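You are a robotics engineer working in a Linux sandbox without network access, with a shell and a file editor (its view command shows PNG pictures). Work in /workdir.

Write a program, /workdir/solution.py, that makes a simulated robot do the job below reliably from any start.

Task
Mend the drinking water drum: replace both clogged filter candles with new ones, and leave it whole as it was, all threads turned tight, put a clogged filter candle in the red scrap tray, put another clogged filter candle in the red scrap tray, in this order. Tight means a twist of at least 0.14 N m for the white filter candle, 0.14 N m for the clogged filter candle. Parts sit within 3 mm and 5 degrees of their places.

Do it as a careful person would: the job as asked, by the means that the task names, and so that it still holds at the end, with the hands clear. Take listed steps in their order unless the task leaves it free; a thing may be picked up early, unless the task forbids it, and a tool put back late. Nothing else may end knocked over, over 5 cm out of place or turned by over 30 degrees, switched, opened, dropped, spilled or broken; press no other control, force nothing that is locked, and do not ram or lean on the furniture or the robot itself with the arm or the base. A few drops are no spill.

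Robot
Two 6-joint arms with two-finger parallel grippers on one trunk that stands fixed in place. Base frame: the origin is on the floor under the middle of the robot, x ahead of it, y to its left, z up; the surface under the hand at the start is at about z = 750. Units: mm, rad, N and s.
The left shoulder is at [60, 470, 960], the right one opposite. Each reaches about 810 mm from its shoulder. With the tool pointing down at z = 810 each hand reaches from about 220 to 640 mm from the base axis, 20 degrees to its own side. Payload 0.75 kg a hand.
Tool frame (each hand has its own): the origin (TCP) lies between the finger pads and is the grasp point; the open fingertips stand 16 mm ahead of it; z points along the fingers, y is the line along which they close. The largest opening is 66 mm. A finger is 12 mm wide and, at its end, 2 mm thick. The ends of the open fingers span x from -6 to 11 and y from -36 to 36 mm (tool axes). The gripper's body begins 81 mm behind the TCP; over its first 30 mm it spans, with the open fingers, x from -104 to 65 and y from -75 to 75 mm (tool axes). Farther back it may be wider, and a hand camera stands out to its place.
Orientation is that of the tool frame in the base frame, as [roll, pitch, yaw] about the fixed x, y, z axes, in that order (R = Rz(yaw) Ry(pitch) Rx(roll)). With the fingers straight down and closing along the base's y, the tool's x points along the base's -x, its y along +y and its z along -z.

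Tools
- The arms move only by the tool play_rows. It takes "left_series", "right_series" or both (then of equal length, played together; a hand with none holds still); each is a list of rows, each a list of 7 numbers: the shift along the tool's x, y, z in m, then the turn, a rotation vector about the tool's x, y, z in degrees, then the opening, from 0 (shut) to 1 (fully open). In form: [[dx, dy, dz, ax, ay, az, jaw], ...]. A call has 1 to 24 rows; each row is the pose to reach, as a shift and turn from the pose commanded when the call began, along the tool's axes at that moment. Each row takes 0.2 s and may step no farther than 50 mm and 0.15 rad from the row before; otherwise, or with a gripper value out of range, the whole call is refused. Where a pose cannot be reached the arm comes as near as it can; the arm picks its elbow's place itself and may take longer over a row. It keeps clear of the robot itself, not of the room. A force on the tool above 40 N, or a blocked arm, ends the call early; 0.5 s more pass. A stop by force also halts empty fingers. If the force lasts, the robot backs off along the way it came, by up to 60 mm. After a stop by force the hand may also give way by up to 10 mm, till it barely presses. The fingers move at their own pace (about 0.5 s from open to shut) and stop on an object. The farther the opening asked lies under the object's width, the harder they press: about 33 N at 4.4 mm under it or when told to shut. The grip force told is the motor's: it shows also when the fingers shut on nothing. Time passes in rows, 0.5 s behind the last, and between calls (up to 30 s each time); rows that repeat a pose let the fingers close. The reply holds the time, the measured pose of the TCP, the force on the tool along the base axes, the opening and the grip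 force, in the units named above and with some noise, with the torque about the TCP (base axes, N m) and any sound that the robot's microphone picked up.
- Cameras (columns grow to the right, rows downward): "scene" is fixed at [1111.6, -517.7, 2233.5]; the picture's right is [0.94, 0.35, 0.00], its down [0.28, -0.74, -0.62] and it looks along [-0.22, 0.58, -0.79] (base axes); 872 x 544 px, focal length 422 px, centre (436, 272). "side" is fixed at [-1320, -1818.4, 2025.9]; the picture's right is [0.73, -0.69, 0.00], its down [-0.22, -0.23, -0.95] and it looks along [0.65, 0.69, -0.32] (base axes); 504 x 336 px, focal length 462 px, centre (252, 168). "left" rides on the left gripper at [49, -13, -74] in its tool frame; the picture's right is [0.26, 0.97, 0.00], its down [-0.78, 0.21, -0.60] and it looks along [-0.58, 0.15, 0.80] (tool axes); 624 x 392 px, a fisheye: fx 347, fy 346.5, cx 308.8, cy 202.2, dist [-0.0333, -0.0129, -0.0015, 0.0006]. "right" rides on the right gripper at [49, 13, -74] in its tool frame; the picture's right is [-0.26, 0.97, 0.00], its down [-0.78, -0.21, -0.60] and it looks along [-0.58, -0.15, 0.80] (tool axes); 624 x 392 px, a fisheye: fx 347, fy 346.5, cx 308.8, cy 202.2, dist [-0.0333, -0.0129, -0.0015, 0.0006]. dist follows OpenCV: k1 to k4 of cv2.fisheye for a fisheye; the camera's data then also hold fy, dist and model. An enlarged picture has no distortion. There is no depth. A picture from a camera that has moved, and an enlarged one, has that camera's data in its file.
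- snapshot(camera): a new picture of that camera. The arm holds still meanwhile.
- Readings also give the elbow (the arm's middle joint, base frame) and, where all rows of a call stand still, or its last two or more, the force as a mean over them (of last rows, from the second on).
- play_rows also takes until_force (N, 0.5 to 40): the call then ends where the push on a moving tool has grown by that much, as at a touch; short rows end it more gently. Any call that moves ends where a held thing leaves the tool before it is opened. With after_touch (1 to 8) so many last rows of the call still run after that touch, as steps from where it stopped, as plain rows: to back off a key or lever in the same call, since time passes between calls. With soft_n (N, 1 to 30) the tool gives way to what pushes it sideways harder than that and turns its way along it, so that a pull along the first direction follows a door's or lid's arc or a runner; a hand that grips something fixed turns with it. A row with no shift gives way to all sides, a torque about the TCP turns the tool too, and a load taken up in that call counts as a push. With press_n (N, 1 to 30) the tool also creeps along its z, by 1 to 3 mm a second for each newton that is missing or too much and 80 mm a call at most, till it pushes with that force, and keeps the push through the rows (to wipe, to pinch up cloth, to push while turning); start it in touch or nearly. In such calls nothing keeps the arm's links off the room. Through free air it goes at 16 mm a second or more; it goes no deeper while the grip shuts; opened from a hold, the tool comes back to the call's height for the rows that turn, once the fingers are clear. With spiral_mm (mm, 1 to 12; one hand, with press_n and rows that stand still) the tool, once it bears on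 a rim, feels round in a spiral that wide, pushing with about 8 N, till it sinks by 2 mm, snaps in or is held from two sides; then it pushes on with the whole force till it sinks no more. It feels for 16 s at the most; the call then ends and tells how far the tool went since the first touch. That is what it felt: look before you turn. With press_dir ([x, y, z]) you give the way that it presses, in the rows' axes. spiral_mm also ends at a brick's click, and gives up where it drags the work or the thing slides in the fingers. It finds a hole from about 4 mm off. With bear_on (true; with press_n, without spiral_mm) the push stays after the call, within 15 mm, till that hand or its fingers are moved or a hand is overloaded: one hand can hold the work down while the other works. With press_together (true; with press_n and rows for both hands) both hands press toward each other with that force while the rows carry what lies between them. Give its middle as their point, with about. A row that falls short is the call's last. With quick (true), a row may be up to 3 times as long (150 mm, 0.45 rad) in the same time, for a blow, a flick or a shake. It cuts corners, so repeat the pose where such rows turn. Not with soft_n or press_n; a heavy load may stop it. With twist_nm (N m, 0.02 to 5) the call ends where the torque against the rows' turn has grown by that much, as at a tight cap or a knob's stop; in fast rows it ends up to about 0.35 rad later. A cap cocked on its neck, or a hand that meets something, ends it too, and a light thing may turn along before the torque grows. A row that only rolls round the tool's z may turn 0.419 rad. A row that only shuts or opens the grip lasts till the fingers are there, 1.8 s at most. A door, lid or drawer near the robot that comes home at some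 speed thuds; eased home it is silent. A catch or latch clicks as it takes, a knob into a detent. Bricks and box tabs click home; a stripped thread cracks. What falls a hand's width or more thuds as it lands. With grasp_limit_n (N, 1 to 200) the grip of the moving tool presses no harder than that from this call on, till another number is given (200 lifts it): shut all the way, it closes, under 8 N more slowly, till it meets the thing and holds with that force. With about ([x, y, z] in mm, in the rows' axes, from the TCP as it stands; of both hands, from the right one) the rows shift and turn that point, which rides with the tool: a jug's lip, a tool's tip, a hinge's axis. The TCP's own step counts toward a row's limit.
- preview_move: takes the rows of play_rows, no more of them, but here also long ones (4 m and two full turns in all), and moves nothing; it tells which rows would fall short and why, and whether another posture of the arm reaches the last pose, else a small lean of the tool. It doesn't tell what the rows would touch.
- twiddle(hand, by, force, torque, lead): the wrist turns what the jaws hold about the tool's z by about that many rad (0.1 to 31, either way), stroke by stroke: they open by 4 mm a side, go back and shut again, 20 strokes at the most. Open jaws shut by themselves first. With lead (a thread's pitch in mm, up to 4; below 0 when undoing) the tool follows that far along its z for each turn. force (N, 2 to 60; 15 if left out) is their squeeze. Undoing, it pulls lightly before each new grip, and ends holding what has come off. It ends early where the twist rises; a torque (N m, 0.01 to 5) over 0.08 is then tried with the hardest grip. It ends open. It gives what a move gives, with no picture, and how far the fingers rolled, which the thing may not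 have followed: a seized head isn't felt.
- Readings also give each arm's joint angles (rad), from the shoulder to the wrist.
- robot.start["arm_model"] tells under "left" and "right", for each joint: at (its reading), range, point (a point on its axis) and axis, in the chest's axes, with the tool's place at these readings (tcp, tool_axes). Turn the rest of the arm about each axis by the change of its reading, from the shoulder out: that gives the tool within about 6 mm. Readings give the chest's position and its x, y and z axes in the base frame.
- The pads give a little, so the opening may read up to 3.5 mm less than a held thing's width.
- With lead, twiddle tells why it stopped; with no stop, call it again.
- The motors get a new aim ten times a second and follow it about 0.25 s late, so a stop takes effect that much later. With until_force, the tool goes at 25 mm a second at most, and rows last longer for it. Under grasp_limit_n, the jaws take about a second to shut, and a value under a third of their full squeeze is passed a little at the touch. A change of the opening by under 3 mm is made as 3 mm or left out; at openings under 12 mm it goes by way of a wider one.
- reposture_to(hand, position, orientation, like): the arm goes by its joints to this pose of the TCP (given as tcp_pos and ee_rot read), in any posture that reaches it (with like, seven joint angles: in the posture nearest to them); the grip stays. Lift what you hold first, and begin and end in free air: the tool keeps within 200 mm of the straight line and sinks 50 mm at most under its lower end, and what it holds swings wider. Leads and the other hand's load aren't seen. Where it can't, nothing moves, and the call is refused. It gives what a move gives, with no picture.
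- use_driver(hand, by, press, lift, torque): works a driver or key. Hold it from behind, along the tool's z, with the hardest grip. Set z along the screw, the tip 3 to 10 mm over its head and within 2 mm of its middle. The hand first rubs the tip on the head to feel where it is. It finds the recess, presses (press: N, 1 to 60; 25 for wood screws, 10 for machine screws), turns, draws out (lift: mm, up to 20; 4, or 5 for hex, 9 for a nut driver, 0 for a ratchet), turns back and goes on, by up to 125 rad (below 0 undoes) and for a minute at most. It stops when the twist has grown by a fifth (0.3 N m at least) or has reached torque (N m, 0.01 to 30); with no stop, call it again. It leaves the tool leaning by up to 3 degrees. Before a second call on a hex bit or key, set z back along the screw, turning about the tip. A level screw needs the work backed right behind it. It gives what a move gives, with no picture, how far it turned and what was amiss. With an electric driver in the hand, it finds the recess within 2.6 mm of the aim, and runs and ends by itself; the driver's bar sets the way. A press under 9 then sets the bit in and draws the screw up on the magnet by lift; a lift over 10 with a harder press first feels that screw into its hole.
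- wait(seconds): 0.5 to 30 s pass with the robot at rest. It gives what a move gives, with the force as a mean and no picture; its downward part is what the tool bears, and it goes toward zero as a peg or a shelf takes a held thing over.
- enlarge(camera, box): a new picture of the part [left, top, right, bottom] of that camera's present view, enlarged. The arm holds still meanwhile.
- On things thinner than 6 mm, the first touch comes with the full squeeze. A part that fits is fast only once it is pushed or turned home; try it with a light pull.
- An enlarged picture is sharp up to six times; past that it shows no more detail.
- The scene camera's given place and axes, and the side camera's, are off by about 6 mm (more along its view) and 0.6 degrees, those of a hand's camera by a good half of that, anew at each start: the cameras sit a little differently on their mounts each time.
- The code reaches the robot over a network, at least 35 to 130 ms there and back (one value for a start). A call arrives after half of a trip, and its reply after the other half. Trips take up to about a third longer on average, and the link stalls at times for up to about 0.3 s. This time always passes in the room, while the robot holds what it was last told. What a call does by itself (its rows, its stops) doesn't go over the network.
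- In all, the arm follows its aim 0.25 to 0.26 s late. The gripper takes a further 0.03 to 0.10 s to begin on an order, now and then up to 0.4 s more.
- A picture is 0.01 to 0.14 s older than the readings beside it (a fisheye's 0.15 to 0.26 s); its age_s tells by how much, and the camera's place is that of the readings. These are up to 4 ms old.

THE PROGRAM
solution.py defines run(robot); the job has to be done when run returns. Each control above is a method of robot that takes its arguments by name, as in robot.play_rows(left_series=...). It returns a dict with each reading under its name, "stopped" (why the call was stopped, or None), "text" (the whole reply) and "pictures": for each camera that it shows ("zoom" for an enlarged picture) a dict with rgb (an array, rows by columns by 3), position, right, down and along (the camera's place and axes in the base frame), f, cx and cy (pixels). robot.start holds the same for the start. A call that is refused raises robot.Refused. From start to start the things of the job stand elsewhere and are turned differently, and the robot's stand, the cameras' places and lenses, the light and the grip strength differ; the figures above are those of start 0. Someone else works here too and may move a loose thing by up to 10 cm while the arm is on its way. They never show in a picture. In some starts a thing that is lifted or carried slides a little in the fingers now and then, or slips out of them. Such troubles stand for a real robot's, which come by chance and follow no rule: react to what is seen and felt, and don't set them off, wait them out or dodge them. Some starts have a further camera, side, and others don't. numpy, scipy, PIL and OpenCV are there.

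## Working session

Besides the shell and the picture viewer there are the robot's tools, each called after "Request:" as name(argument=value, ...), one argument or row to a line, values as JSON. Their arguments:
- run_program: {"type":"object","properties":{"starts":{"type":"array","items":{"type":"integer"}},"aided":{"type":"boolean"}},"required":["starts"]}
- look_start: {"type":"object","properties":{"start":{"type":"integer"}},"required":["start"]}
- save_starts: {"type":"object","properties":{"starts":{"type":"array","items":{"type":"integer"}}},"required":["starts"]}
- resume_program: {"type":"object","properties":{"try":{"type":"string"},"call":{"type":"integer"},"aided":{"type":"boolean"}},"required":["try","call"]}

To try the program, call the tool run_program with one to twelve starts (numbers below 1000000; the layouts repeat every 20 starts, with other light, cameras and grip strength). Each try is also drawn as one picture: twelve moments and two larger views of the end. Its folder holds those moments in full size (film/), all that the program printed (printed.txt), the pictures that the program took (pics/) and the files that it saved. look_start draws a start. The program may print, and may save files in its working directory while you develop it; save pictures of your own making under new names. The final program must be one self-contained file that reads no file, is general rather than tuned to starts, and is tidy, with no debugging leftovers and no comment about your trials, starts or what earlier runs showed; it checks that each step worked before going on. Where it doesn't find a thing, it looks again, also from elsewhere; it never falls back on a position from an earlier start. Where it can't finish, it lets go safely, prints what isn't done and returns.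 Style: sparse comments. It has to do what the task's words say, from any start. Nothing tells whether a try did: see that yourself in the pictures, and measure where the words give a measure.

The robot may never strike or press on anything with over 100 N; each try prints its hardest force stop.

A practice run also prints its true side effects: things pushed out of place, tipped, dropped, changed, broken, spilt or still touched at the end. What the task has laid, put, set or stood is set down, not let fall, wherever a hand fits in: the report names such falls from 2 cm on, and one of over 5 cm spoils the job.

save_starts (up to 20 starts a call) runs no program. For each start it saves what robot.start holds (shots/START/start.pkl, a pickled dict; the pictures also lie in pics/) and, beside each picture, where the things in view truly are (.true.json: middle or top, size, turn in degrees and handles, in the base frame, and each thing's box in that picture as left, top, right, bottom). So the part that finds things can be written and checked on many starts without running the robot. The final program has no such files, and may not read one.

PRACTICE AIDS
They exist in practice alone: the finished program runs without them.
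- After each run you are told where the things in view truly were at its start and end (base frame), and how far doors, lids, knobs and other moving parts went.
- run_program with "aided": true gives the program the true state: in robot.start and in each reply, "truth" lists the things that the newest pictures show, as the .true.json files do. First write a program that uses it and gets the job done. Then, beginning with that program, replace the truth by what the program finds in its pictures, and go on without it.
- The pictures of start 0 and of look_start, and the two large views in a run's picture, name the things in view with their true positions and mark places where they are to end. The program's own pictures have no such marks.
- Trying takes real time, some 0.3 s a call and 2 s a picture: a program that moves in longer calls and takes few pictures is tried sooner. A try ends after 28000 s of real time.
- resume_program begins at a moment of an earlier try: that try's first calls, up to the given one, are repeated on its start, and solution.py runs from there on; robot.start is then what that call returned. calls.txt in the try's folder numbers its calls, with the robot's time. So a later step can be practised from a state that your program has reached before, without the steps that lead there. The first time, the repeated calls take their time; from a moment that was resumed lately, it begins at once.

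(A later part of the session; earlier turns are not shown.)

```bash
cd /workdir && cat build.sh && wc -l src/*.py && cat src/kin.py src/things.py
```

```text
#!/bin/bash
cd /workdir/src; cat kin.py things.py vision.py arm.py room.py survey.py job.py main.py > ../solution.py
if [ "$1" != final ]; then cat dev.py $( [ -n "$1" ] && echo $1.py ) >> ../solution.py; fi
  214 src/arm.py
   80 src/dev.py
  439 src/job.py
  126 src/kin.py
  104 src/m7.py
   21 src/m8.py
   20 src/main.py
  121 src/room.py
  163 src/survey.py
  230 src/things.py
  178 src/vision.py
 1696 total
import contextlib
import itertools

import cv2
import numpy as np
from scipy.ndimage import gaussian_filter1d
from scipy.spatial.transform import Rotation

X, Y, Z = np.eye(3)
norm = np.linalg.norm
rad = np.radians


class Trouble(Exception):
    pass


class OutOfReach(Trouble):
    pass


def unit(v):
    v = np.asarray(v, float)
    return v / (norm(v, axis=-1, keepdims=True) + 1e-12)


def rot(v):
    return cv2.Rodrigues(np.asarray(v, float))[0]


def rotvec(R):
    return Rotation.from_matrix(R[:3, :3]).as_rotvec()


def pose(p=(0, 0, 0), R=np.eye(3)):
    T = np.eye(4)
    T[:3, :3], T[:3, 3] = R, p
    return T


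def inv(T):
    return pose(-T[:3, :3].T @ T[:3, 3], T[:3, :3].T)


def apply(T, points):
    return np.asarray(points, float) @ T[:3, :3].T + T[:3, 3]


def gap(A, B):
    """Shift and turn that take pose A to pose B, in base axes."""
    return np.r_[B[:3, 3] - A[:3, 3], rotvec(B[:3, :3] @ A[:3, :3].T)]


def nudged(T, d):
    return pose(T[:3, 3] + d[:3], rot(d[3:]) @ T[:3, :3])


def shifted(T, d):
    return pose(T[:3, 3] + d, T[:3, :3])


def backed(T, distance):
    return shifted(T, -distance * T[:3, 2])


def heading(angle):
    return np.array([np.cos(angle), np.sin(angle), 0.0])


def bearing(v):
    return np.arctan2(v[1], v[0])


def downward(azimuth, lean=0.0, roll=0.0):
    """Axes with z down, leant out toward the azimuth; at roll 0, x lies on the near side."""
    return rot(azimuth * Z) @ rot((np.pi - lean) * Y) @ rot(roll * Z)


class Chain:
    """An arm's kinematics: waist, shoulder, elbow and a wrist whose three axes meet."""

    def __init__(self, start, side):
        model = start['arm_model'][side]
        self.live = [i for i, a in enumerate(model['axis']) if norm(a) > 0.5]
        self.limits = np.array(model['range'])[self.live].T
        upright, axes, points = np.eye(4), [], []
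        for i in self.live:
            axis, point = unit(model['axis'][i]), np.array(model['point'][i])
            axes.append(upright[:3, :3] @ axis)
            points.append(apply(upright, point))
            turn = rot(-model['at'][i] * axis)
            upright = upright @ pose(point - turn @ point, turn)
        self.sign = np.sign(np.sum(axes, axis=1))
        self.shoulder = points[1] + start['chest position']
        upper = points[2] - points[1]
        self.crank = np.arctan2(upper[0], upper[2])
        self.links = norm(upper), norm(points[4] - points[2]), norm(apply(upright, model['tcp']) - points[4])

    def frames(self, q):
        """Poses of the elbow, the wrist and the tool."""
        a = q * self.sign
        R = rot(a[0] * Z) @ rot((a[1] + self.crank) * Y)
        elbow = pose(self.shoulder + self.links[0] * R[:, 2], R @ rot((a[2] - self.crank) * Y))
        wrist = elbow @ pose(self.links[1] * Z, rot(a[3] * Z) @ rot(a[4] * Y))
        return elbow, wrist, wrist @ pose(self.links[2] * Z, rot(a[5] * Z))

    def fk(self, q):
        return self.frames(q)[2]

    def stretch(self, T):
        """How many mm the wrist could go farther out."""
        return sum(self.links[:2]) - norm(backed(T, self.links[2])[:3, 3] - self.shoulder)

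    def ik(self, T):
        """The postures with the elbow up that give this pose, whatever the joints' limits."""
        upper, fore, hand = self.links
        d = backed(T, hand)[:3, 3] - self.shoulder
        span = norm(d)
        if not 100 < span < upper + fore:
            return []
        rise = np.arccos((upper ** 2 + span ** 2 - fore ** 2) / (2 * upper * span))
        bend = np.arccos((span ** 2 - upper ** 2 - fore ** 2) / (2 * upper * fore))
        a = [bearing(d), np.arccos(d[2] / span) - rise - self.crank, bend + self.crank]
        M = (rot(a[0] * Z) @ rot((a[1] + a[2]) * Y)).T @ T[:3, :3]
        return [self.sign * np.r_[a, bearing(s * M[:, 2]), s * np.arccos(np.clip(M[2, 2], -1, 1)),
                                  np.arctan2(s * M[2, 1], -s * M[2, 0])] for s in (1, -1)]


BOARD = 759.0
PLAIN, BLUE, RED, DARK = range(4)


def box_distance(points, low, high):
    d = np.maximum(low - points, points - high)
    return norm(np.maximum(d, 0), axis=1) + np.minimum(d.max(1), 0)


def tube_distance(points, inner, outer, height):
    return box_distance(np.c_[norm(points[:, :2], axis=1), points[:, 2]], (inner or -outer, 0), (outer, height))


def stroke(points, along, outward, tint):
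    """Rows of an outline: a point, the step to the next one, the way outward and the tint inside."""
    return np.c_[points, np.broadcast_to(along, points.shape), np.broadcast_to(outward, points.shape),
                 np.full(len(points), tint)]


def moved(T, outline):
    R = T[:3, :3].T
    return np.c_[apply(T, outline[:, :3]), outline[:, 3:6] @ R, outline[:, 6:9] @ R, outline[:, 9]]


def ring(z, r, tint=PLAIN, slope=(0, 1)):
    angles = np.linspace(0, 2 * np.pi, 240, endpoint=False)
    out = np.c_[np.cos(angles), np.sin(angles), 0 * angles]
    return stroke(r * out + z * Z, np.cross(Z, out) * r * angles[1], slope[0] * Z + slope[1] * out, tint)


def turned(profile, eye, tint=PLAIN):
    """The outline of a convex turned body with these corners (z, radius), as seen from the eye."""
    corners = np.array([(profile[0][0], 0), *profile, (profile[-1][0], 0)], float)
    normals = unit(np.diff(corners, axis=0)[:, ::-1] * (-1, 1))
    parts = []
    for k, ((z, r), end) in enumerate(zip(corners[1:-1], corners[2:])):
        rim = ring(z, r, tint, normals[k] + normals[k + 1])
        facing = [np.sum(ring(z, r, tint, n)[:, 6:9] * (eye - rim[:, :3]), axis=1) > 0 for n in normals[k:k + 2]]
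        parts.append(rim[facing[0] != facing[1]])
        nz, nr = normals[k + 1]
        cosine = (r * nr - nz * (eye[2] - z)) / (nr * norm(eye[:2]) + 1e-9)
        for sign in (1, -1) if abs(cosine) < 1 else ():
            out = heading(bearing(eye) + sign * np.arccos(cosine))
            line = np.linspace(r * out + z * Z, end[1] * out + end[0] * Z, int(norm(end - (z, r))) + 2)
            parts.append(stroke(line[1:], line[1] - line[0], nr * out + nz * Z, tint))
    return np.vstack(parts)


def behind(points, eye, low, high, radius):
    """Which points an upright cylinder hides."""
    d = eye - points
    a, b = np.sort(np.clip((np.array([[low], [high]]) - points[:, 2]) / (d[:, 2] + 1e-9), 0, 1), axis=0)
    t = np.clip(-np.sum(points[:, :2] * d[:, :2], axis=1) / (np.sum(d[:, :2] ** 2, axis=1) + 1e-9), a, b)
    return (b > a) & (norm(points[:, :2] + t[:, None] * d[:, :2], axis=1) < radius)


def loose(shift, turn, lift=None, spin=None):
    """A spread of so many mm and degrees; along and about the upright they may differ."""
    return np.diag([shift, shift, shift if lift is None else lift, *rad([turn, turn, turn if spin is None else spin])])


class Thing:
    """Its distance, hides and outline work in its own frame T."""

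    LEVELS, SPREAD = [BOARD], loose(4, 0.5, 1.5, 2)

    def __init__(self, T):
        self.T, self.lost = T, True

    @property
    def p(self):
        return self.T[:3, 3]

    @property
    def middle(self):
        return apply(self.T, self.MIDDLE)

    def hides(self, points, eye):
        return np.zeros(len(points), bool)

    def resting(self):
        """The nearest pose in which it stands level."""
        height = min(self.LEVELS, key=lambda z: abs(z - self.p[2]))
        return pose((*self.middle[:2], height), rot(bearing(self.T[:3, 0]) * Z))

    def guesses(self, view):
        steps = range(-210, 211, 70)
        return [pose((self.p[0] + x, self.p[1] + y, z), self.resting()[:3, :3])
                for x, y, z in itertools.product(steps, steps, self.LEVELS)]

    def admits(self, fit):
        return True


class Block(Thing):
    def __init__(self, T, low, high):
        self.T, self.lost, self.low, self.high = T, False, low, high

    def distance(self, points):
        return box_distance(points, self.low, self.high)


class Candle(Thing):
    """Its frame lies on its top, with z toward the stem."""

    LENGTH, GRIP, MIDDLE, SPREAD = 127.0, 45.0, 60.0 * Z, loose(3, 2)
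    THREAD, PITCH = 8 * np.pi, 1.75
    BODY = [(0.5, 5.0), (2.5, 14.2), (8.4, 20.9), (17.4, 23.5), (101.5, 23.5)]
    COLLAR = [(101.5, 25.9), (114.5, 25.9)]
    BALLS = np.array([(0, 0, 22, 24), (0, 0, 48, 24), (0, 0, 74, 24), (0, 0, 100, 25), (0, 0, 119, 8)])

    def __init__(self, new):
        super().__init__(np.eye(4))
        self.new, self.name = new, 'new candle' if new else 'clogged candle'
        self.undone = 0.0

    @staticmethod
    def at(middle, azimuth, lean):
        return backed(pose(middle, downward(azimuth, lean)), Candle.MIDDLE[2])

    def distance(self, points):
        return tube_distance(points, 0, 25, self.LENGTH)

    def hides(self, points, eye):
        return behind(points, eye, 17.4, 101.5, 23.3) | behind(points, eye, 102, 114, 25.4)

    def outline(self, eye):
        body, foot = turned(self.BODY, eye), ring(*self.BODY[-1], BLUE, (-1, -0.01))
        return np.vstack([body[body[:, 2] < 100.5], foot, turned(self.COLLAR, eye, BLUE)])

    def resting(self):
        return self.T

    def guesses(self, view):
        axes = [downward(0)] + [downward(a, np.pi / 2) for a in rad(np.arange(0, 360, 15))]
        return [backed(pose(p, R), 108) for p in view.blobs(BLUE, BOARD + 24) for R in axes]

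    def admits(self, fit):
        colours = fit.view.sample(apply(fit.T, np.outer(range(15, 80, 4), Z))[None])[0][0]
        red, _, blue = colours[np.argsort(-colours.sum(1))[:6]].mean(0) + 5
        rivals = [t for t in fit.view.others if isinstance(t, Candle) and t is not self and not t.lost]
        return ((np.log(red / blue) < 0.45) == self.new and fit.share(BLUE) > 0.3
                and all(norm(t.middle - apply(fit.T, self.MIDDLE)) > 35 for t in rivals))


class Lid(Thing):
    name = 'lid'
    RADIUS, EDGE, GRIP, MIDDLE, LEVELS = 114.0, 11.2, 31.0, 10.0 * Z, [BOARD, BOARD + 150]
    KNOB = [(31.9, 15.6), (42.4, 15.6), (43.9, 14.0)]
    BALLS = np.c_[ring(8, RADIUS - 8)[::10, :3], np.full(24, 8)]

    def distance(self, points):
        return np.minimum(tube_distance(points, 0, self.RADIUS, 22), tube_distance(points, 0, 16, 44))

    def hides(self, points, eye):
        return behind(points, eye, 0, self.EDGE - 1, self.RADIUS - 2) | behind(points, eye, 9, 20, 60)

    def outline(self, eye):
        return np.vstack([ring(self.EDGE, self.RADIUS), turned(self.KNOB, eye, DARK)])

    def admits(self, fit):
        return fit.share(DARK) > 0.4


class Drum(Thing):
    name = 'drum'
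    RADIUS, BORE, HEIGHT, FLOOR, GRIP, MIDDLE = 113.3, 108.5, 158.0, 26.0, Candle.GRIP, 158.0 * Z

    def __init__(self, T, candles):
        super().__init__(T)
        self.candles = list(candles)

    def seat(self, k):
        """The pose of the candle in a socket; for an empty one, of a candle that is screwed home."""
        candle = self.candles[k]
        rise = np.clip(candle.undone, 0, candle.THREAD) / (2 * np.pi) * candle.PITCH if candle else 0
        return pose((100 * k - 50, 0, 153.5 + rise), downward(0))

    def parts(self):
        return [(candle, self.seat(k)) for k, candle in enumerate(self.candles) if candle]

    def distance(self, points):
        return np.min([tube_distance(points, self.BORE, self.RADIUS, self.HEIGHT),
                       tube_distance(points, 0, self.RADIUS, self.FLOOR),
                       *(candle.distance(apply(inv(T), points)) for candle, T in self.parts())], axis=0)

    def hides(self, points, eye):
        d = eye - points
        mouth = points + d * ((self.HEIGHT - points[:, 2]) / d[:, 2])[:, None]
        inside = norm(points[:, :2], axis=1) < self.BORE - 1
        hidden = np.where(inside, (points[:, 2] < self.HEIGHT) & (norm(mouth[:, :2], axis=1) > self.BORE - 1),
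                          behind(points, eye, 0, self.HEIGHT - 0.5, self.RADIUS))
        for candle, T in self.parts():
            hidden |= candle.hides(apply(inv(T), points), apply(inv(T), eye))
        return hidden

    def outline(self, eye):
        candles = [moved(T, candle.outline(apply(inv(T), eye))) for candle, T in self.parts()]
        return np.vstack([ring(self.HEIGHT, self.RADIUS), ring(self.HEIGHT, self.BORE), *candles])

    def guesses(self, view):
        places = view.scan(self, super().guesses(view))[:2]
        return [T @ pose(R=rot(a * Z)) for T in places for a in rad(np.arange(-84, 90, 6))]

    def admits(self, fit):
        return fit.share(BLUE) > 0.25


class Tray(Thing):
    name = 'red scrap tray'
    HALF, HEIGHT, FLOOR, MIDDLE = np.array([84.4, 108.3]), 55.0, 4.0, 55.0 * Z

    def distance(self, points):
        wall = abs(box_distance(points[:, :2], 2 - self.HALF, self.HALF - 2)) - 2
        return box_distance(np.c_[wall, points[:, 2]], (-200, -200), (0, self.HEIGHT))

    def outline(self, eye):
        parts = []
        for out in (X, Y, -X, -Y):
            along, side = np.cross(Z, out), out * np.r_[self.HALF, 0]
            half = abs(along[:2]) @ self.HALF - 22
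            height, outward = (3, out - Z) if (eye - side) @ out > 0 else (self.HEIGHT, out + Z)
            parts.append(stroke(side + height * Z + np.outer(np.arange(-half, half), along), along, outward, RED))
        return np.vstack(parts)

    def guesses(self, view):
        spots = view.blobs(RED, BOARD + 30)[:3]
        return super().guesses(view) + [pose(p - 30 * Z, rot(a * Z)) for p in spots for a in rad(np.arange(-90, 90, 10))]
```

```bash
cd /workdir && cat src/vision.py
```

```text
def camera_pose(picture):
    axes = np.c_[picture['right'], picture['down'], picture['along']]
    return pose(picture['position'], Rotation.from_matrix(axes).as_matrix())


class View:
    """A picture, the place that it was taken from, and what is in the way."""

    def __init__(self, picture, T, screens=(), others=()):
        self.lens, self.T, self.others = picture, T, others
        self.rgb = cv2.GaussianBlur(picture['rgb'].astype(np.float32), (0, 0), 0.9)
        self.open = np.pad(np.ones(np.subtract(self.rgb.shape[:2], 8), np.uint8), 4)
        for points in screens:
            cv2.fillConvexPoly(self.open, cv2.convexHull(self.pixels(points).astype(np.int32)), 0)

    @property
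    def eye(self):
        return self.T[:3, 3]

    def bend(self, angle):
        """How far from the picture's centre a ray falls, in focal lengths."""
        if self.lens.get('model') != 'fisheye':
            return np.tan(np.minimum(angle, 1.5))
        return angle * np.polyval([*self.lens['dist'][::-1], 1], np.minimum(angle, 1.3) ** 2)

    def pixels(self, points):
        p, lens = apply(inv(self.T), points), self.lens
        r = norm(p[..., :2], axis=-1, keepdims=True) + 1e-9
        spot = p[..., :2] / r * self.bend(np.arctan2(r, p[..., 2:]))
        return spot * (lens['f'], lens.get('fy', lens['f'])) + (lens['cx'], lens['cy'])

    def rays(self, pixels):
        lens, angles = self.lens, np.linspace(0, 1.3, 200)
        spot = (np.asarray(pixels, float) - (lens['cx'], lens['cy'])) / (lens['f'], lens.get('fy', lens['f']))
        angle = np.interp(norm(spot, axis=-1, keepdims=True), self.bend(angles), angles)
        return np.concatenate([unit(spot) * np.sin(angle), np.cos(angle)], axis=-1) @ self.T[:3, :3].T

    def sample(self, points):
        """The colours at a grid of points, and which of them are in sight."""
        at = self.pixels(points).astype(np.float32)
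        return (cv2.remap(self.rgb, at, None, cv2.INTER_LINEAR, borderMode=cv2.BORDER_REPLICATE),
                cv2.remap(self.open, at, None, cv2.INTER_NEAREST) > 0)

    def spot(self, pixel, height):
        ray = self.rays(pixel)
        return self.eye + ray * (height - self.eye[2]) / min(ray[2], -0.1)

    def blobs(self, tint, height):
        """Where the largest patches of a tint lie, if they are at this height."""
        mask = (tinted(self.rgb, tint) > 0.5) * self.open
        _, _, stats, centres = cv2.connectedComponentsWithStats(cv2.dilate(mask, np.ones((7, 7))))
        return [self.spot(centres[k], height) for k in np.argsort(-stats[:, 4])[:8] if k and stats[k, 4] > 90]

    def outline(self, thing, T, whole=False):
        """Evenly spread points of a thing's outline in sight, a pixel's step outward at each, and the tints."""
        eye = apply(inv(T), self.eye)
        rows = thing.outline(eye)
        rows = moved(T, rows[~thing.hides(rows[:, :3], eye)])
        for other in () if whole else self.others:
            if other is not thing and not other.lost:
                back = inv(other.T)
                rows = rows[~other.hides(apply(back, rows[:, :3]), apply(back, self.eye))]
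        ray = rows[:, :3] - self.eye
        pixel = norm(ray, axis=1, keepdims=True) / self.lens['f']
        across = np.cross(rows[:, 3:6], unit(ray)) / pixel
        keep = np.diff(np.floor(np.cumsum(norm(across, axis=1)) / 5), prepend=0) > 0
        keep &= whole | self.sample(np.r_[rows[:, :3], [self.eye]][None])[1][0, :-1]
        across = unit(across) * np.sign(np.sum(across * rows[:, 6:9], axis=1, keepdims=True)) * pixel
        return rows[keep, :3], across[keep], rows[keep, 9]

    def edges(self, points, steps, tints, reach):
        """How clear an edge there is at each pixel across an outline, and its exact place."""
        s = np.arange(-reach - 3, reach + 4)
        aside = unit(np.cross(steps, points - self.eye)) * norm(steps, axis=1, keepdims=True)
        lines = points[:, None] + s[:, None] * steps[:, None]
        (a, _), (b, seen), (c, _) = (self.sample(lines + k * aside[:, None]) for k in (-1.5, 0, 1.5))
        line = (a + b + c) / 3
        slope = norm(line[:, 4:-2] - line[:, 2:-4], axis=2)
        skew = norm(a - c, axis=2)[:, 3:-3] * 2 / 3
        contrast = np.maximum(slope - skew, 0) / (line[:, 3:-3].mean(2) + 70)
        clear = contrast ** 2 / (contrast ** 2 + 0.06 ** 2) * seen[:, 3:-3]
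        for tint in (BLUE, RED):
            shade = tinted(line, tint)
            rise = np.maximum(shade[:, 1:-5], shade[:, :-6]) - np.minimum(shade[:, 5:-1], shade[:, 6:])
            clear[tints == tint] *= np.clip(0.3 + rise * 1.5, 0.3, 1)[tints == tint]
        before, after = np.roll(slope, 1, axis=1), np.roll(slope, -1, axis=1)
        clear[(slope <= before) | (slope < after)] = 0
        clear[:, [0, -1]] = 0
        return clear, s[3:-3] + np.clip((before - after) / (2 * (before + after - 2 * slope) - 1e-6), -0.5, 0.5)

    def match(self, thing, T, spread):
        """Fits a thing's outline near a pose; the columns of spread are its likely errors."""
        middle = pose(thing.MIDDLE)
        prior, x, fit = T @ middle, np.zeros(spread.shape[1]), Fit(self, thing, T)
        for widths in ((5, 3, 2, 1.3), (3, 2, 1.3), (1.3, 1)):
            points, steps, tints = self.outline(thing, fit.T)
            if len(points) < 12:
                return Fit(self, thing, T)
            normals = steps / np.sum(steps ** 2, axis=1, keepdims=True)
            J = np.c_[normals, np.cross(points - apply(fit.T, thing.MIDDLE), normals)]
            A, rows = J @ spread, np.arange(len(points))
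            reach = int(np.clip(3 * norm(A, axis=1).max(), 10, 70)) if widths[0] == 5 else 12
            clear, place = self.edges(points, steps, tints, reach)
            tries = np.random.default_rng(0).normal(size=(2000 if widths[0] == 5 else 1, len(x))) * 1.3
            tries[0] = 0
            for width in widths:
                mass, pull = (gaussian_filter1d(v, width, mode='constant') * width * 2.5 for v in (clear, clear * place))
                for _ in range(3):
                    at = np.clip(np.rint(tries @ A.T).astype(int) + reach, 0, 2 * reach)
                    score = np.minimum(mass[rows, at], 1).sum(1) - np.sum((x + tries) ** 2, axis=1)
                    best = np.argsort(-score)[:60]
                    m, p = mass[rows, at[best]] + 1e-9, pull[rows, at[best]]
                    weight = m / (m + 0.3) / 2
                    H = (A.T * weight[:, None]) @ A + np.eye(len(x))
                    tries = np.linalg.solve(H, ((weight * p / m) @ A - x)[..., None])[..., 0]
            x = x + tries[0]
            hits = np.minimum(m[0] * 1.2, 1)
            fit = Fit(self, thing, nudged(prior, spread @ x) @ inv(middle), J.T * weight[0] @ J, hits, tints)
        return fit

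    def track(self, thing, T, spread):
        """A fit near a pose, or farther off where that is clearly better."""
        fit = self.match(thing, T, spread)
        if fit.support < 0.72:
            far = self.match(thing, self.match(thing, T, 3 * spread).T, spread)
            if far.support > fit.support + 0.08:
                return far
        return fit

    def scan(self, thing, guesses, radius=40):
        """The likeliest poses of a thing within a level shift of some guesses."""
        slopes = cv2.Sobel(self.rgb, -1, 1, 0) + 1j * cv2.Sobel(self.rgb, -1, 0, 1)
        grain = np.sum(slopes ** 2, 2) / (np.sum(abs(slopes) ** 2, 2) + (0.2 * (self.rgb.mean(2) + 70)) ** 2) * self.open
        grain = cv2.GaussianBlur(np.dstack([grain.real, grain.imag]).astype(np.float32), (0, 0), 2.5)
        found = []
        for T in guesses:
            points, steps, _ = self.outline(thing, T, whole=True)
            if len(points) < 12:
                continue
            points, steps = (v[::len(points) // 50 + 1] for v in (points, steps))
            across = (self.pixels(points + steps) - self.pixels(points)) @ (1, 1j)
            step = max(norm(steps, axis=1).mean() * 4, radius / 20)
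            line = np.arange(-radius, radius + step, step)
            shifts = np.array(list(itertools.product(line, line, [0])))
            seen = cv2.remap(grain, self.pixels(points + shifts[:, None]).astype(np.float32), None, cv2.INTER_LINEAR)
            score = np.mean((seen @ (1, 1j) * np.exp(-2j * np.angle(across))).real, axis=1)
            found.append((score.max(), shifted(T, shifts[score.argmax()])))
        best = []
        for _, T in sorted(found, key=lambda f: -f[0]):
            if len(best) < 8 and all(norm(gap(T, B) * [1, 1, 0.3, 60, 60, 60]) > 15 for B in best):
                best.append(T)
        return best

    def find(self, thing, guesses, radius=40):
        """The best fit of a thing around some guesses, or None."""
        fits = [self.match(thing, T, loose(6, 3)) for T in self.scan(thing, guesses, radius)]
        return max((f for f in fits if f.sure and thing.admits(f)), key=lambda f: f.hits.sum() * f.support, default=None)


class Fit:
    def __init__(self, view, thing, T, information=np.zeros((6, 6)), hits=np.zeros(0), tints=np.zeros(0)):
        self.view, self.thing, self.T = view, thing, T
        self.information, self.hits, self.tints = information, hits, tints
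        self.support = hits.sum() / (len(hits) + 8)
        self.sure = self.support > 0.5

    def share(self, tint):
        return self.hits[self.tints == tint].sum() / (np.sum(self.tints == tint) + 2)


def tinted(rgb, tint):
    """How surely colours are of a tint, from 0 to 1."""
    r, g, b = np.moveaxis(np.log(rgb + 25), -1, 0)
    if tint == BLUE:
        return np.clip((b - r - 0.15) / 0.3, 0, 1)
    return np.clip((r - g - 1.5 * np.maximum(g - b, 0) - 0.15) / 0.3, 0, 1)
```

```bash
cd /workdir && cat src/arm.py src/room.py
```

```text
class Arm:
    """One arm, moved by its true joint angles: the readings, their offsets and the gears' slack."""

    SLACK = rad([0.1, 0, 0, 0.26, 0, 0.7])
    # Likely errors of the joints' zeros, of the camera's place and turn on the hand, and of the arm's stand.
    ERROR = np.r_[rad([1.5, 0.8, 1.2, 3.2, 2, 2.4]), np.full(3, 2.5), np.full(3, rad(0.3)), 3, 3, 1]
    STIFFNESS = 210.0
    FINGER = np.array([(7, -1, 17), (-7, -1, 17), (7, 4, 17), (-7, 4, 17), (14, 34, -25), (18, 45, -50),
                       (-16, -1, -60), (16, 2, -60), (20, 60, -70), (-16, -1, -81)])

    def __init__(self, room, side):
        self.room, self.robot, self.side = room, room.robot, side
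        start = self.robot.start
        self.chain = Chain(start, side)
        self.error, self.slack = np.zeros(15), np.zeros(6)
        self.jaw, self.held, self.hold = 1.0, None, None
        # How far each joint comes to rest from its command, after rising and after falling.
        self.lag = rad([[-0.25, 0.2, -0.3, -0.15, -0.15, -0.4], [0.25, 2.0, 0.8, 0.15, 0.3, 0.4]])
        self.raw = self.command = np.array(start[side + '_joint angles'])[self.chain.live]
        self.mount = inv(self.chain.fk(self.raw)) @ camera_pose(start['pictures'][side])
        self.read(start)

    def note(self, raw):
        self.slack, self.raw = np.clip(self.slack + self.raw - raw, -self.SLACK, self.SLACK), raw

    def read(self, reply):
        self.note(np.array(reply[self.side + '_joint angles'])[self.chain.live])
        self.width = reply[self.side + '_gripper_width']
        self.twist = np.dot(reply[self.side + '_ft_torque'], self.T[:3, 2])

    def camera(self, joints, error):
        return shifted(self.chain.fk(joints + error[:6]) @ nudged(self.mount, error[6:12]), (error - self.error)[12:])

    def correct(self, error):
        self.chain.shoulder = self.chain.shoulder + (error - self.error)[12:]
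        self.error = error

    def view(self, picture, T):
        """A picture as taken with the tool at a pose."""
        fingers = [apply(T, (self.FINGER + self.width / 2 * Y) * (1, s, 1)) for s in (1, -1)]
        others = self.room.placed()
        if self.held:
            self.held.T = T @ self.hold
        return View(picture, T @ nudged(self.mount, self.error[6:12]), fingers, others)

    def look(self):
        picture = self.robot.snapshot(camera=self.side)['pictures'][self.side]
        told = self.chain.ik(shifted(camera_pose(picture) @ inv(self.mount), self.error[12:]))
        self.note(next((q for q in told if abs(q - self.raw).max() < 0.02), self.raw))
        view = self.view(picture, self.T)
        view.arm, view.joints = self, self.raw + self.slack
        return view

    def hidden(self, thing, T):
        """The share of a thing's outline that would be out of sight with the tool at a pose."""
        view = self.view(self.robot.start['pictures'][self.side], T)
        return 1 - len(view.outline(thing, thing.T)[0]) / (len(view.outline(thing, thing.T, whole=True)[0]) + 1)

    def aim(self, point, distance, axes):
        """The tool's pose for a look at a point along the z of some axes, clear of the fingers."""
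        camera = backed(pose(point, axes), distance) @ pose(R=rot(np.pi / 2 * Z) @ rot(rad(-14) * X))
        return camera @ inv(self.mount)

    @property
    def offset(self):
        return self.error[:6]

    @property
    def q(self):
        return self.raw + self.offset + self.slack

    @property
    def T(self):
        return self.chain.fk(self.q)

    def azimuth(self, p):
        return bearing(p - self.chain.shoulder)

    def postures(self, T, margin=0.06):
        low, high = self.chain.limits + self.offset
        return [q for q in self.chain.ik(T) if (q > low + margin).all() and (q < high - margin).all()]

    def solve(self, T, near):
        """The posture for a pose that continues from a given one, or None."""
        return next((q for q in self.postures(T, 0.0) if abs(q - near)[3:].max() < 1.2), None)

    def line(self, goal, step, q=None):
        """Postures along the straight way to a pose, or None."""
        path = [self.q if q is None else q]
        start = self.chain.fk(path[0])
        d = gap(start, goal)
        n = int(max(1, np.ceil(norm(d[:3]) / step), np.ceil(norm(d[3:]) / 0.12)))
        for k in range(1, n + 1):
            path.append(self.solve(nudged(start, d * k / n), path[-1]))
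            if path[-1] is None:
                return None
        return path[1:]

    def play(self, commands, touch=False, **options):
        """Plays joint commands as rows; tells whether they ran to their end."""
        fine = [self.command]
        for q in np.clip(commands, *(self.chain.limits + [[0.01], [-0.01]])):
            last = fine[-1]
            d, change = gap(self.chain.fk(last), self.chain.fk(q)), abs(q - last)
            turn = change[5] / 0.41 if change[:5].max() < 1e-9 else max(change[5], norm(d[3:])) / 0.14
            n = int(np.ceil(max(1, norm(d[:3]) / 45, turn)))
            fine += [last + (q - last) * k / n for k in range(1, n + 1)]
        for i in range(1, len(fine), 24):
            base, rows, turn = inv(self.chain.fk(self.command)), [], np.zeros(3)
            for q in fine[i:i + 24]:
                D = base @ self.chain.fk(q)
                v = rotvec(D)
                turn = min((v + k * 2 * np.pi * unit(v) for k in (0, -1, 1)), key=lambda w: norm(w - turn))
                rows.append([*map(float, D[:3, 3] / 1000), *map(float, np.degrees(turn)), self.jaw])
            if not self.ended(self.robot.play_rows(**{self.side + '_series': rows}, **options), q, touch):
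                return False
        return True

    def ended(self, reply, command, touch=False):
        """Takes in the reply to a move; a stop that was not looked for is trouble."""
        for arm in self.room.arms:
            arm.read(reply)
        self.command = self.raw if reply['stopped'] else command
        self.room.check_loads()
        if reply['stopped'] and not touch:
            raise Trouble(f'the {self.side} arm was stopped')
        return not reply['stopped']

    def follow(self, path, touch=False):
        """Follows postures, each joint led by its slack and by what its friction holds it back."""
        first, last, way = self.raw, self.q, np.zeros(6)
        commands = [self.command]
        for q in path:
            moves = abs(q - last) > 0.0011
            way, last = np.where(moves, np.sign(q - last), way), np.where(moves, q, last)
            commands.append(np.where(way != 0, self.led(last, way), commands[-1]))
        self.play(commands[1:] + commands[-1:], touch)
        if not touch:
            self.learn(first, way)

    def led(self, q, way):
        return q - self.offset + way * self.SLACK - np.where(way > 0, *self.lag)

    def learn(self, first, way):
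        lag = self.raw - self.command
        for j in np.flatnonzero(way):
            side = int(way[j] < 0)
            stirred = (self.raw[j] - first[j]) * way[j] > 0.001
            self.lag[side, j] = np.clip(lag[j] if stirred else lag[j] - way[j] * 0.001, -0.04, 0.07)
            self.lag[1 - side, j] = (min if side else max)(self.lag[1 - side, j], self.lag[side, j])

    def move(self, goal, step=25.0, within=None, touch=False):
        """Goes straight to a pose, and corrects till it is within so many mm."""
        for _ in range(5 if within else 1):
            d = gap(self.T, goal)
            if within and norm(d[:3]) < within and norm(d[3:]) < within * 0.01:
                break
            path = self.line(goal, step)
            if path is None:
                raise Trouble(f'the {self.side} hand cannot reach its goal')
            self.follow(path, touch)

    def jump(self, q):
        """Goes to a posture by its joints, through free air."""
        first, way = self.raw, np.sign(q - self.q)
        command = np.clip(self.led(q, way), *(self.chain.limits + [[0.02], [-0.02]]))
        T, like = self.chain.fk(command), np.zeros(7)
        like[self.chain.live] = command
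        try:
            reply = self.robot.reposture_to(
                hand=self.side, position=(T[:3, 3] - self.error[12:]).tolist(), like=like.tolist(),
                orientation=Rotation.from_matrix(T[:3, :3]).as_euler('xyz').tolist())
        except self.robot.Refused:
            if abs(q - self.q).max() < 0.3:
                raise Trouble(f'the {self.side} arm refuses its way')
            self.jump((self.q + q) / 2)
            return self.jump(q)
        self.ended(reply, command)
        self.learn(first, way * (abs(self.raw - first) > 0.05))

    def grip(self, jaw):
        self.jaw = jaw
        self.play([self.command] * 2, touch=True)

    def roll(self, angle, step=0.41, **options):
        """Rolls the wrist to a reading."""
        angles = np.linspace(self.command[5], angle, int(abs(angle - self.command[5]) / step) + 2)[1:]
        return self.play([np.r_[self.command[:5], a] for a in angles], **options)

    def press(self, force):
        """Leans down on what the hand holds; with no force, lets shoulder and elbow rest."""
        elbow, _, tool = self.chain.frames(self.q)
        command = self.command.copy()
        for j, joint in ((1, self.chain.shoulder), (2, elbow[:3, 3])):
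            lever = (tool[:3, 3] - joint) @ heading(self.azimuth(tool[:3, 3])) / 1000
            lead = force * lever / self.STIFFNESS - self.lag[0, j] if force else -self.lag[:, j].mean()
            command[j] = self.raw[j] + lead
        self.play([command] * 2, touch=True)

    def balls(self, q):
        """Balls that cover the forearm, the hand and its load: centres and radii."""
        elbow, wrist, tool = self.chain.frames(q)
        half = (self.width if self.held else 66) / 2
        finger = (2, 1, 11, 5), (0, 3, -3, 9), (0, 6, -25, 15), (0, 8, -55, 24)
        hand = [(x, s * (half + y), z, r) for s in (1, -1) for x, y, z, r in finger]
        hand += [(0, y, -100, 27) for y in (-55, -20, 20, 55)]
        hand += [(0, 0, -145, 32), (*self.mount[:3, 3], 13), (-82, 0, -103, 28), (-45, 0, -120, 22)]
        if self.held:
            hand += list(np.c_[apply(self.hold, self.held.BALLS[:, :3]), self.held.BALLS[:, 3]])
        hand = np.array(hand, float)
        forearm = np.linspace(wrist[:3, 3], elbow[:3, 3], 6)
        return np.vstack([apply(tool, hand[:, :3]), forearm]), np.r_[hand[:, 3], np.full(6, 38)]


class Room:
    """What the arms have to keep clear of, and ways that do so."""

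    PARKED = np.array([0.3, -0.45, 1.4, 0, 1.5, 0])

    def __init__(self, robot):
        self.robot = robot
        self.arms = self.left, self.right = Arm(self, 'left'), Arm(self, 'right')
        self.fixtures = [Block(np.eye(4), (-300, -700, 0), (200, 700, 835))]
        self.fixtures += [Block(pose(arm.chain.shoulder), (-100, -70, -200), (70, 70, 40)) for arm in self.arms]
        self.furniture = [Block(np.eye(4), (200, -900, 0), (1500, 900, 1000))]
        self.things = []
        self.dice, self.failures = np.random.default_rng(0), 0

    def holder(self, thing):
        return next((arm for arm in self.arms if arm.held is thing), None)

    def other(self, arm):
        return self.right if arm is self.left else self.left

    def placed(self):
        """The loose things, the held ones at their present places."""
        for arm in self.arms:
            if arm.held:
                arm.held.T = arm.T @ arm.hold
        return list(self.things)

    def check_loads(self):
        for arm in self.arms:
            if arm.held and arm.width < arm.held.GRIP - 14:
                thing, arm.held = arm.held, None
                thing.T, thing.lost = arm.T @ arm.hold, True
                thing.T[2, 3] += BOARD + 25 - thing.middle[2]
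                raise Trouble(f'the {thing.name} slipped out of the {arm.side} hand')

    def distances(self, points, skip=()):
        things = [t for t in self.fixtures + self.furniture + self.things if t not in skip and not self.holder(t)]
        return np.min([t.distance(apply(inv(t.T), points)) for t in things], axis=0)

    def gaps(self, arm, postures, skip=()):
        """How far each of an arm's balls is from anything, in each of these postures."""
        centres, radii = zip(*map(arm.balls, postures))
        points = np.vstack(centres)
        d = np.minimum(points[:, 2] - BOARD, self.distances(points, skip))
        other = self.other(arm)
        if other not in skip:
            centres, sizes = other.balls(other.q)
            d = np.minimum(d, (norm(points[:, None] - centres, axis=2) - sizes).min(1))
        return d.reshape(len(postures), -1) - radii

    def rate(self, arm, poses, skip=(), least=-3):
        """The cost of going straight through these poses, and the posture to begin with."""
        best = np.inf, None
        stretch = min(arm.chain.stretch(T) for T in poses)
        for first in arm.postures(poses[0]) if stretch > 6 else ():
            path = [first]
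            for T in poses[1:]:
                path += arm.line(T, 60, path[-1]) or [None]
                if path[-1] is None:
                    break
            else:
                bend = min(abs(q[4]) for q in path)
                limit = min(abs(q - arm.offset - arm.chain.limits).min() for q in path)
                gaps = self.gaps(arm, path, skip).min(0)
                if bend > 0.2 and limit > 0.05 and gaps.min() > least:
                    cost = 2 * np.sum(np.maximum(1 - gaps / 25, 0) ** 2) + 3 * max(1 - stretch / 35, 0) ** 2
                    cost += 3 * max(1 - bend / 0.7, 0) ** 2 + max(1 - limit / 0.3, 0)
                    cost += 0.25 * abs(first[3]) + 0.05 * norm(first - arm.q) + 0.5 * (first[4] < 0)
                    best = min(best, (cost, first), key=lambda b: b[0])
        return best

    def whim(self):
        """A random cost, so that a step that has failed is tried another way."""
        return self.dice.random() * self.failures

    def choose(self, arm, options, skip=(), least=-3):
        """The best of some (cost, poses): the first posture and the poses."""
        found = []
        for cost, poses in sorted(((cost + self.whim(), poses) for cost, poses in options), key=lambda o: o[0]):
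            if len(found) >= 80 or any(cost >= total for total, _, _ in found):
                break
            extra, q = self.rate(arm, poses, skip, least)
            if q is not None:
                found.append((cost + extra, q, poses))
        if not found:
            raise OutOfReach(f'the {arm.side} hand has no room or reach')
        return min(found, key=lambda f: f[0])[1:]

    def go(self, arm, q):
        """Takes an arm to a posture, by way of raised ones where something is in between."""
        def slack(route):
            """The clearance beyond what is wanted, which is less close to the two ends."""
            path = np.vstack([np.linspace(a, b, int(abs(b - a).max() / 0.06) + 2) for a, b in zip([start] + route, route)])
            tcp, gaps = np.array([arm.chain.fk(v)[:3, 3] for v in path]), self.gaps(arm, path).min(1)
            wanted = np.minimum(*(gaps[k] - 3 + 0.3 * norm(tcp - tcp[k], axis=1) for k in (0, -1)))
            return np.min(gaps - np.minimum(wanted, 30))

        def raised(q, by):
            return np.clip(q - [0, by, 0, 0, 0, 0], *(arm.chain.limits + arm.offset + [[0.1], [-0.1]]))

        def drawn(q, by):
            return [v for v in [arm.solve(backed(arm.chain.fk(q), by * 250), q)] if v is not None]

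        start, routes = arm.q, [[q]]
        for by in (0.2, 0.45):
            firsts, lasts = ([[], [raised(v, by)], drawn(v, by)] for v in (start, q))
            middles = [[], [raised((start + q) / 2, by)]]
            routes += [a + b + c + [q] for a, b, c in itertools.product(firsts, middles, lasts) if a or b or c]
        route = next((r for r in sorted(routes, key=len) if slack(r) >= 0), None) or max(routes, key=slack)
        if slack(route) < -15:
            raise Trouble(f'the {arm.side} hand has no free way')
        for a, b in zip([start] + route, route):
            legs = int(np.max(abs(b - a) / [0.9, 0.9, 0.9, 1.4, 1.4, 3])) + 1
            for posture in np.linspace(a, b, legs + 1)[1:]:
                arm.jump(posture)

    def park(self, arm):
        if abs(arm.q - self.PARKED).max() > 0.15:
            self.go(arm, self.PARKED)
```

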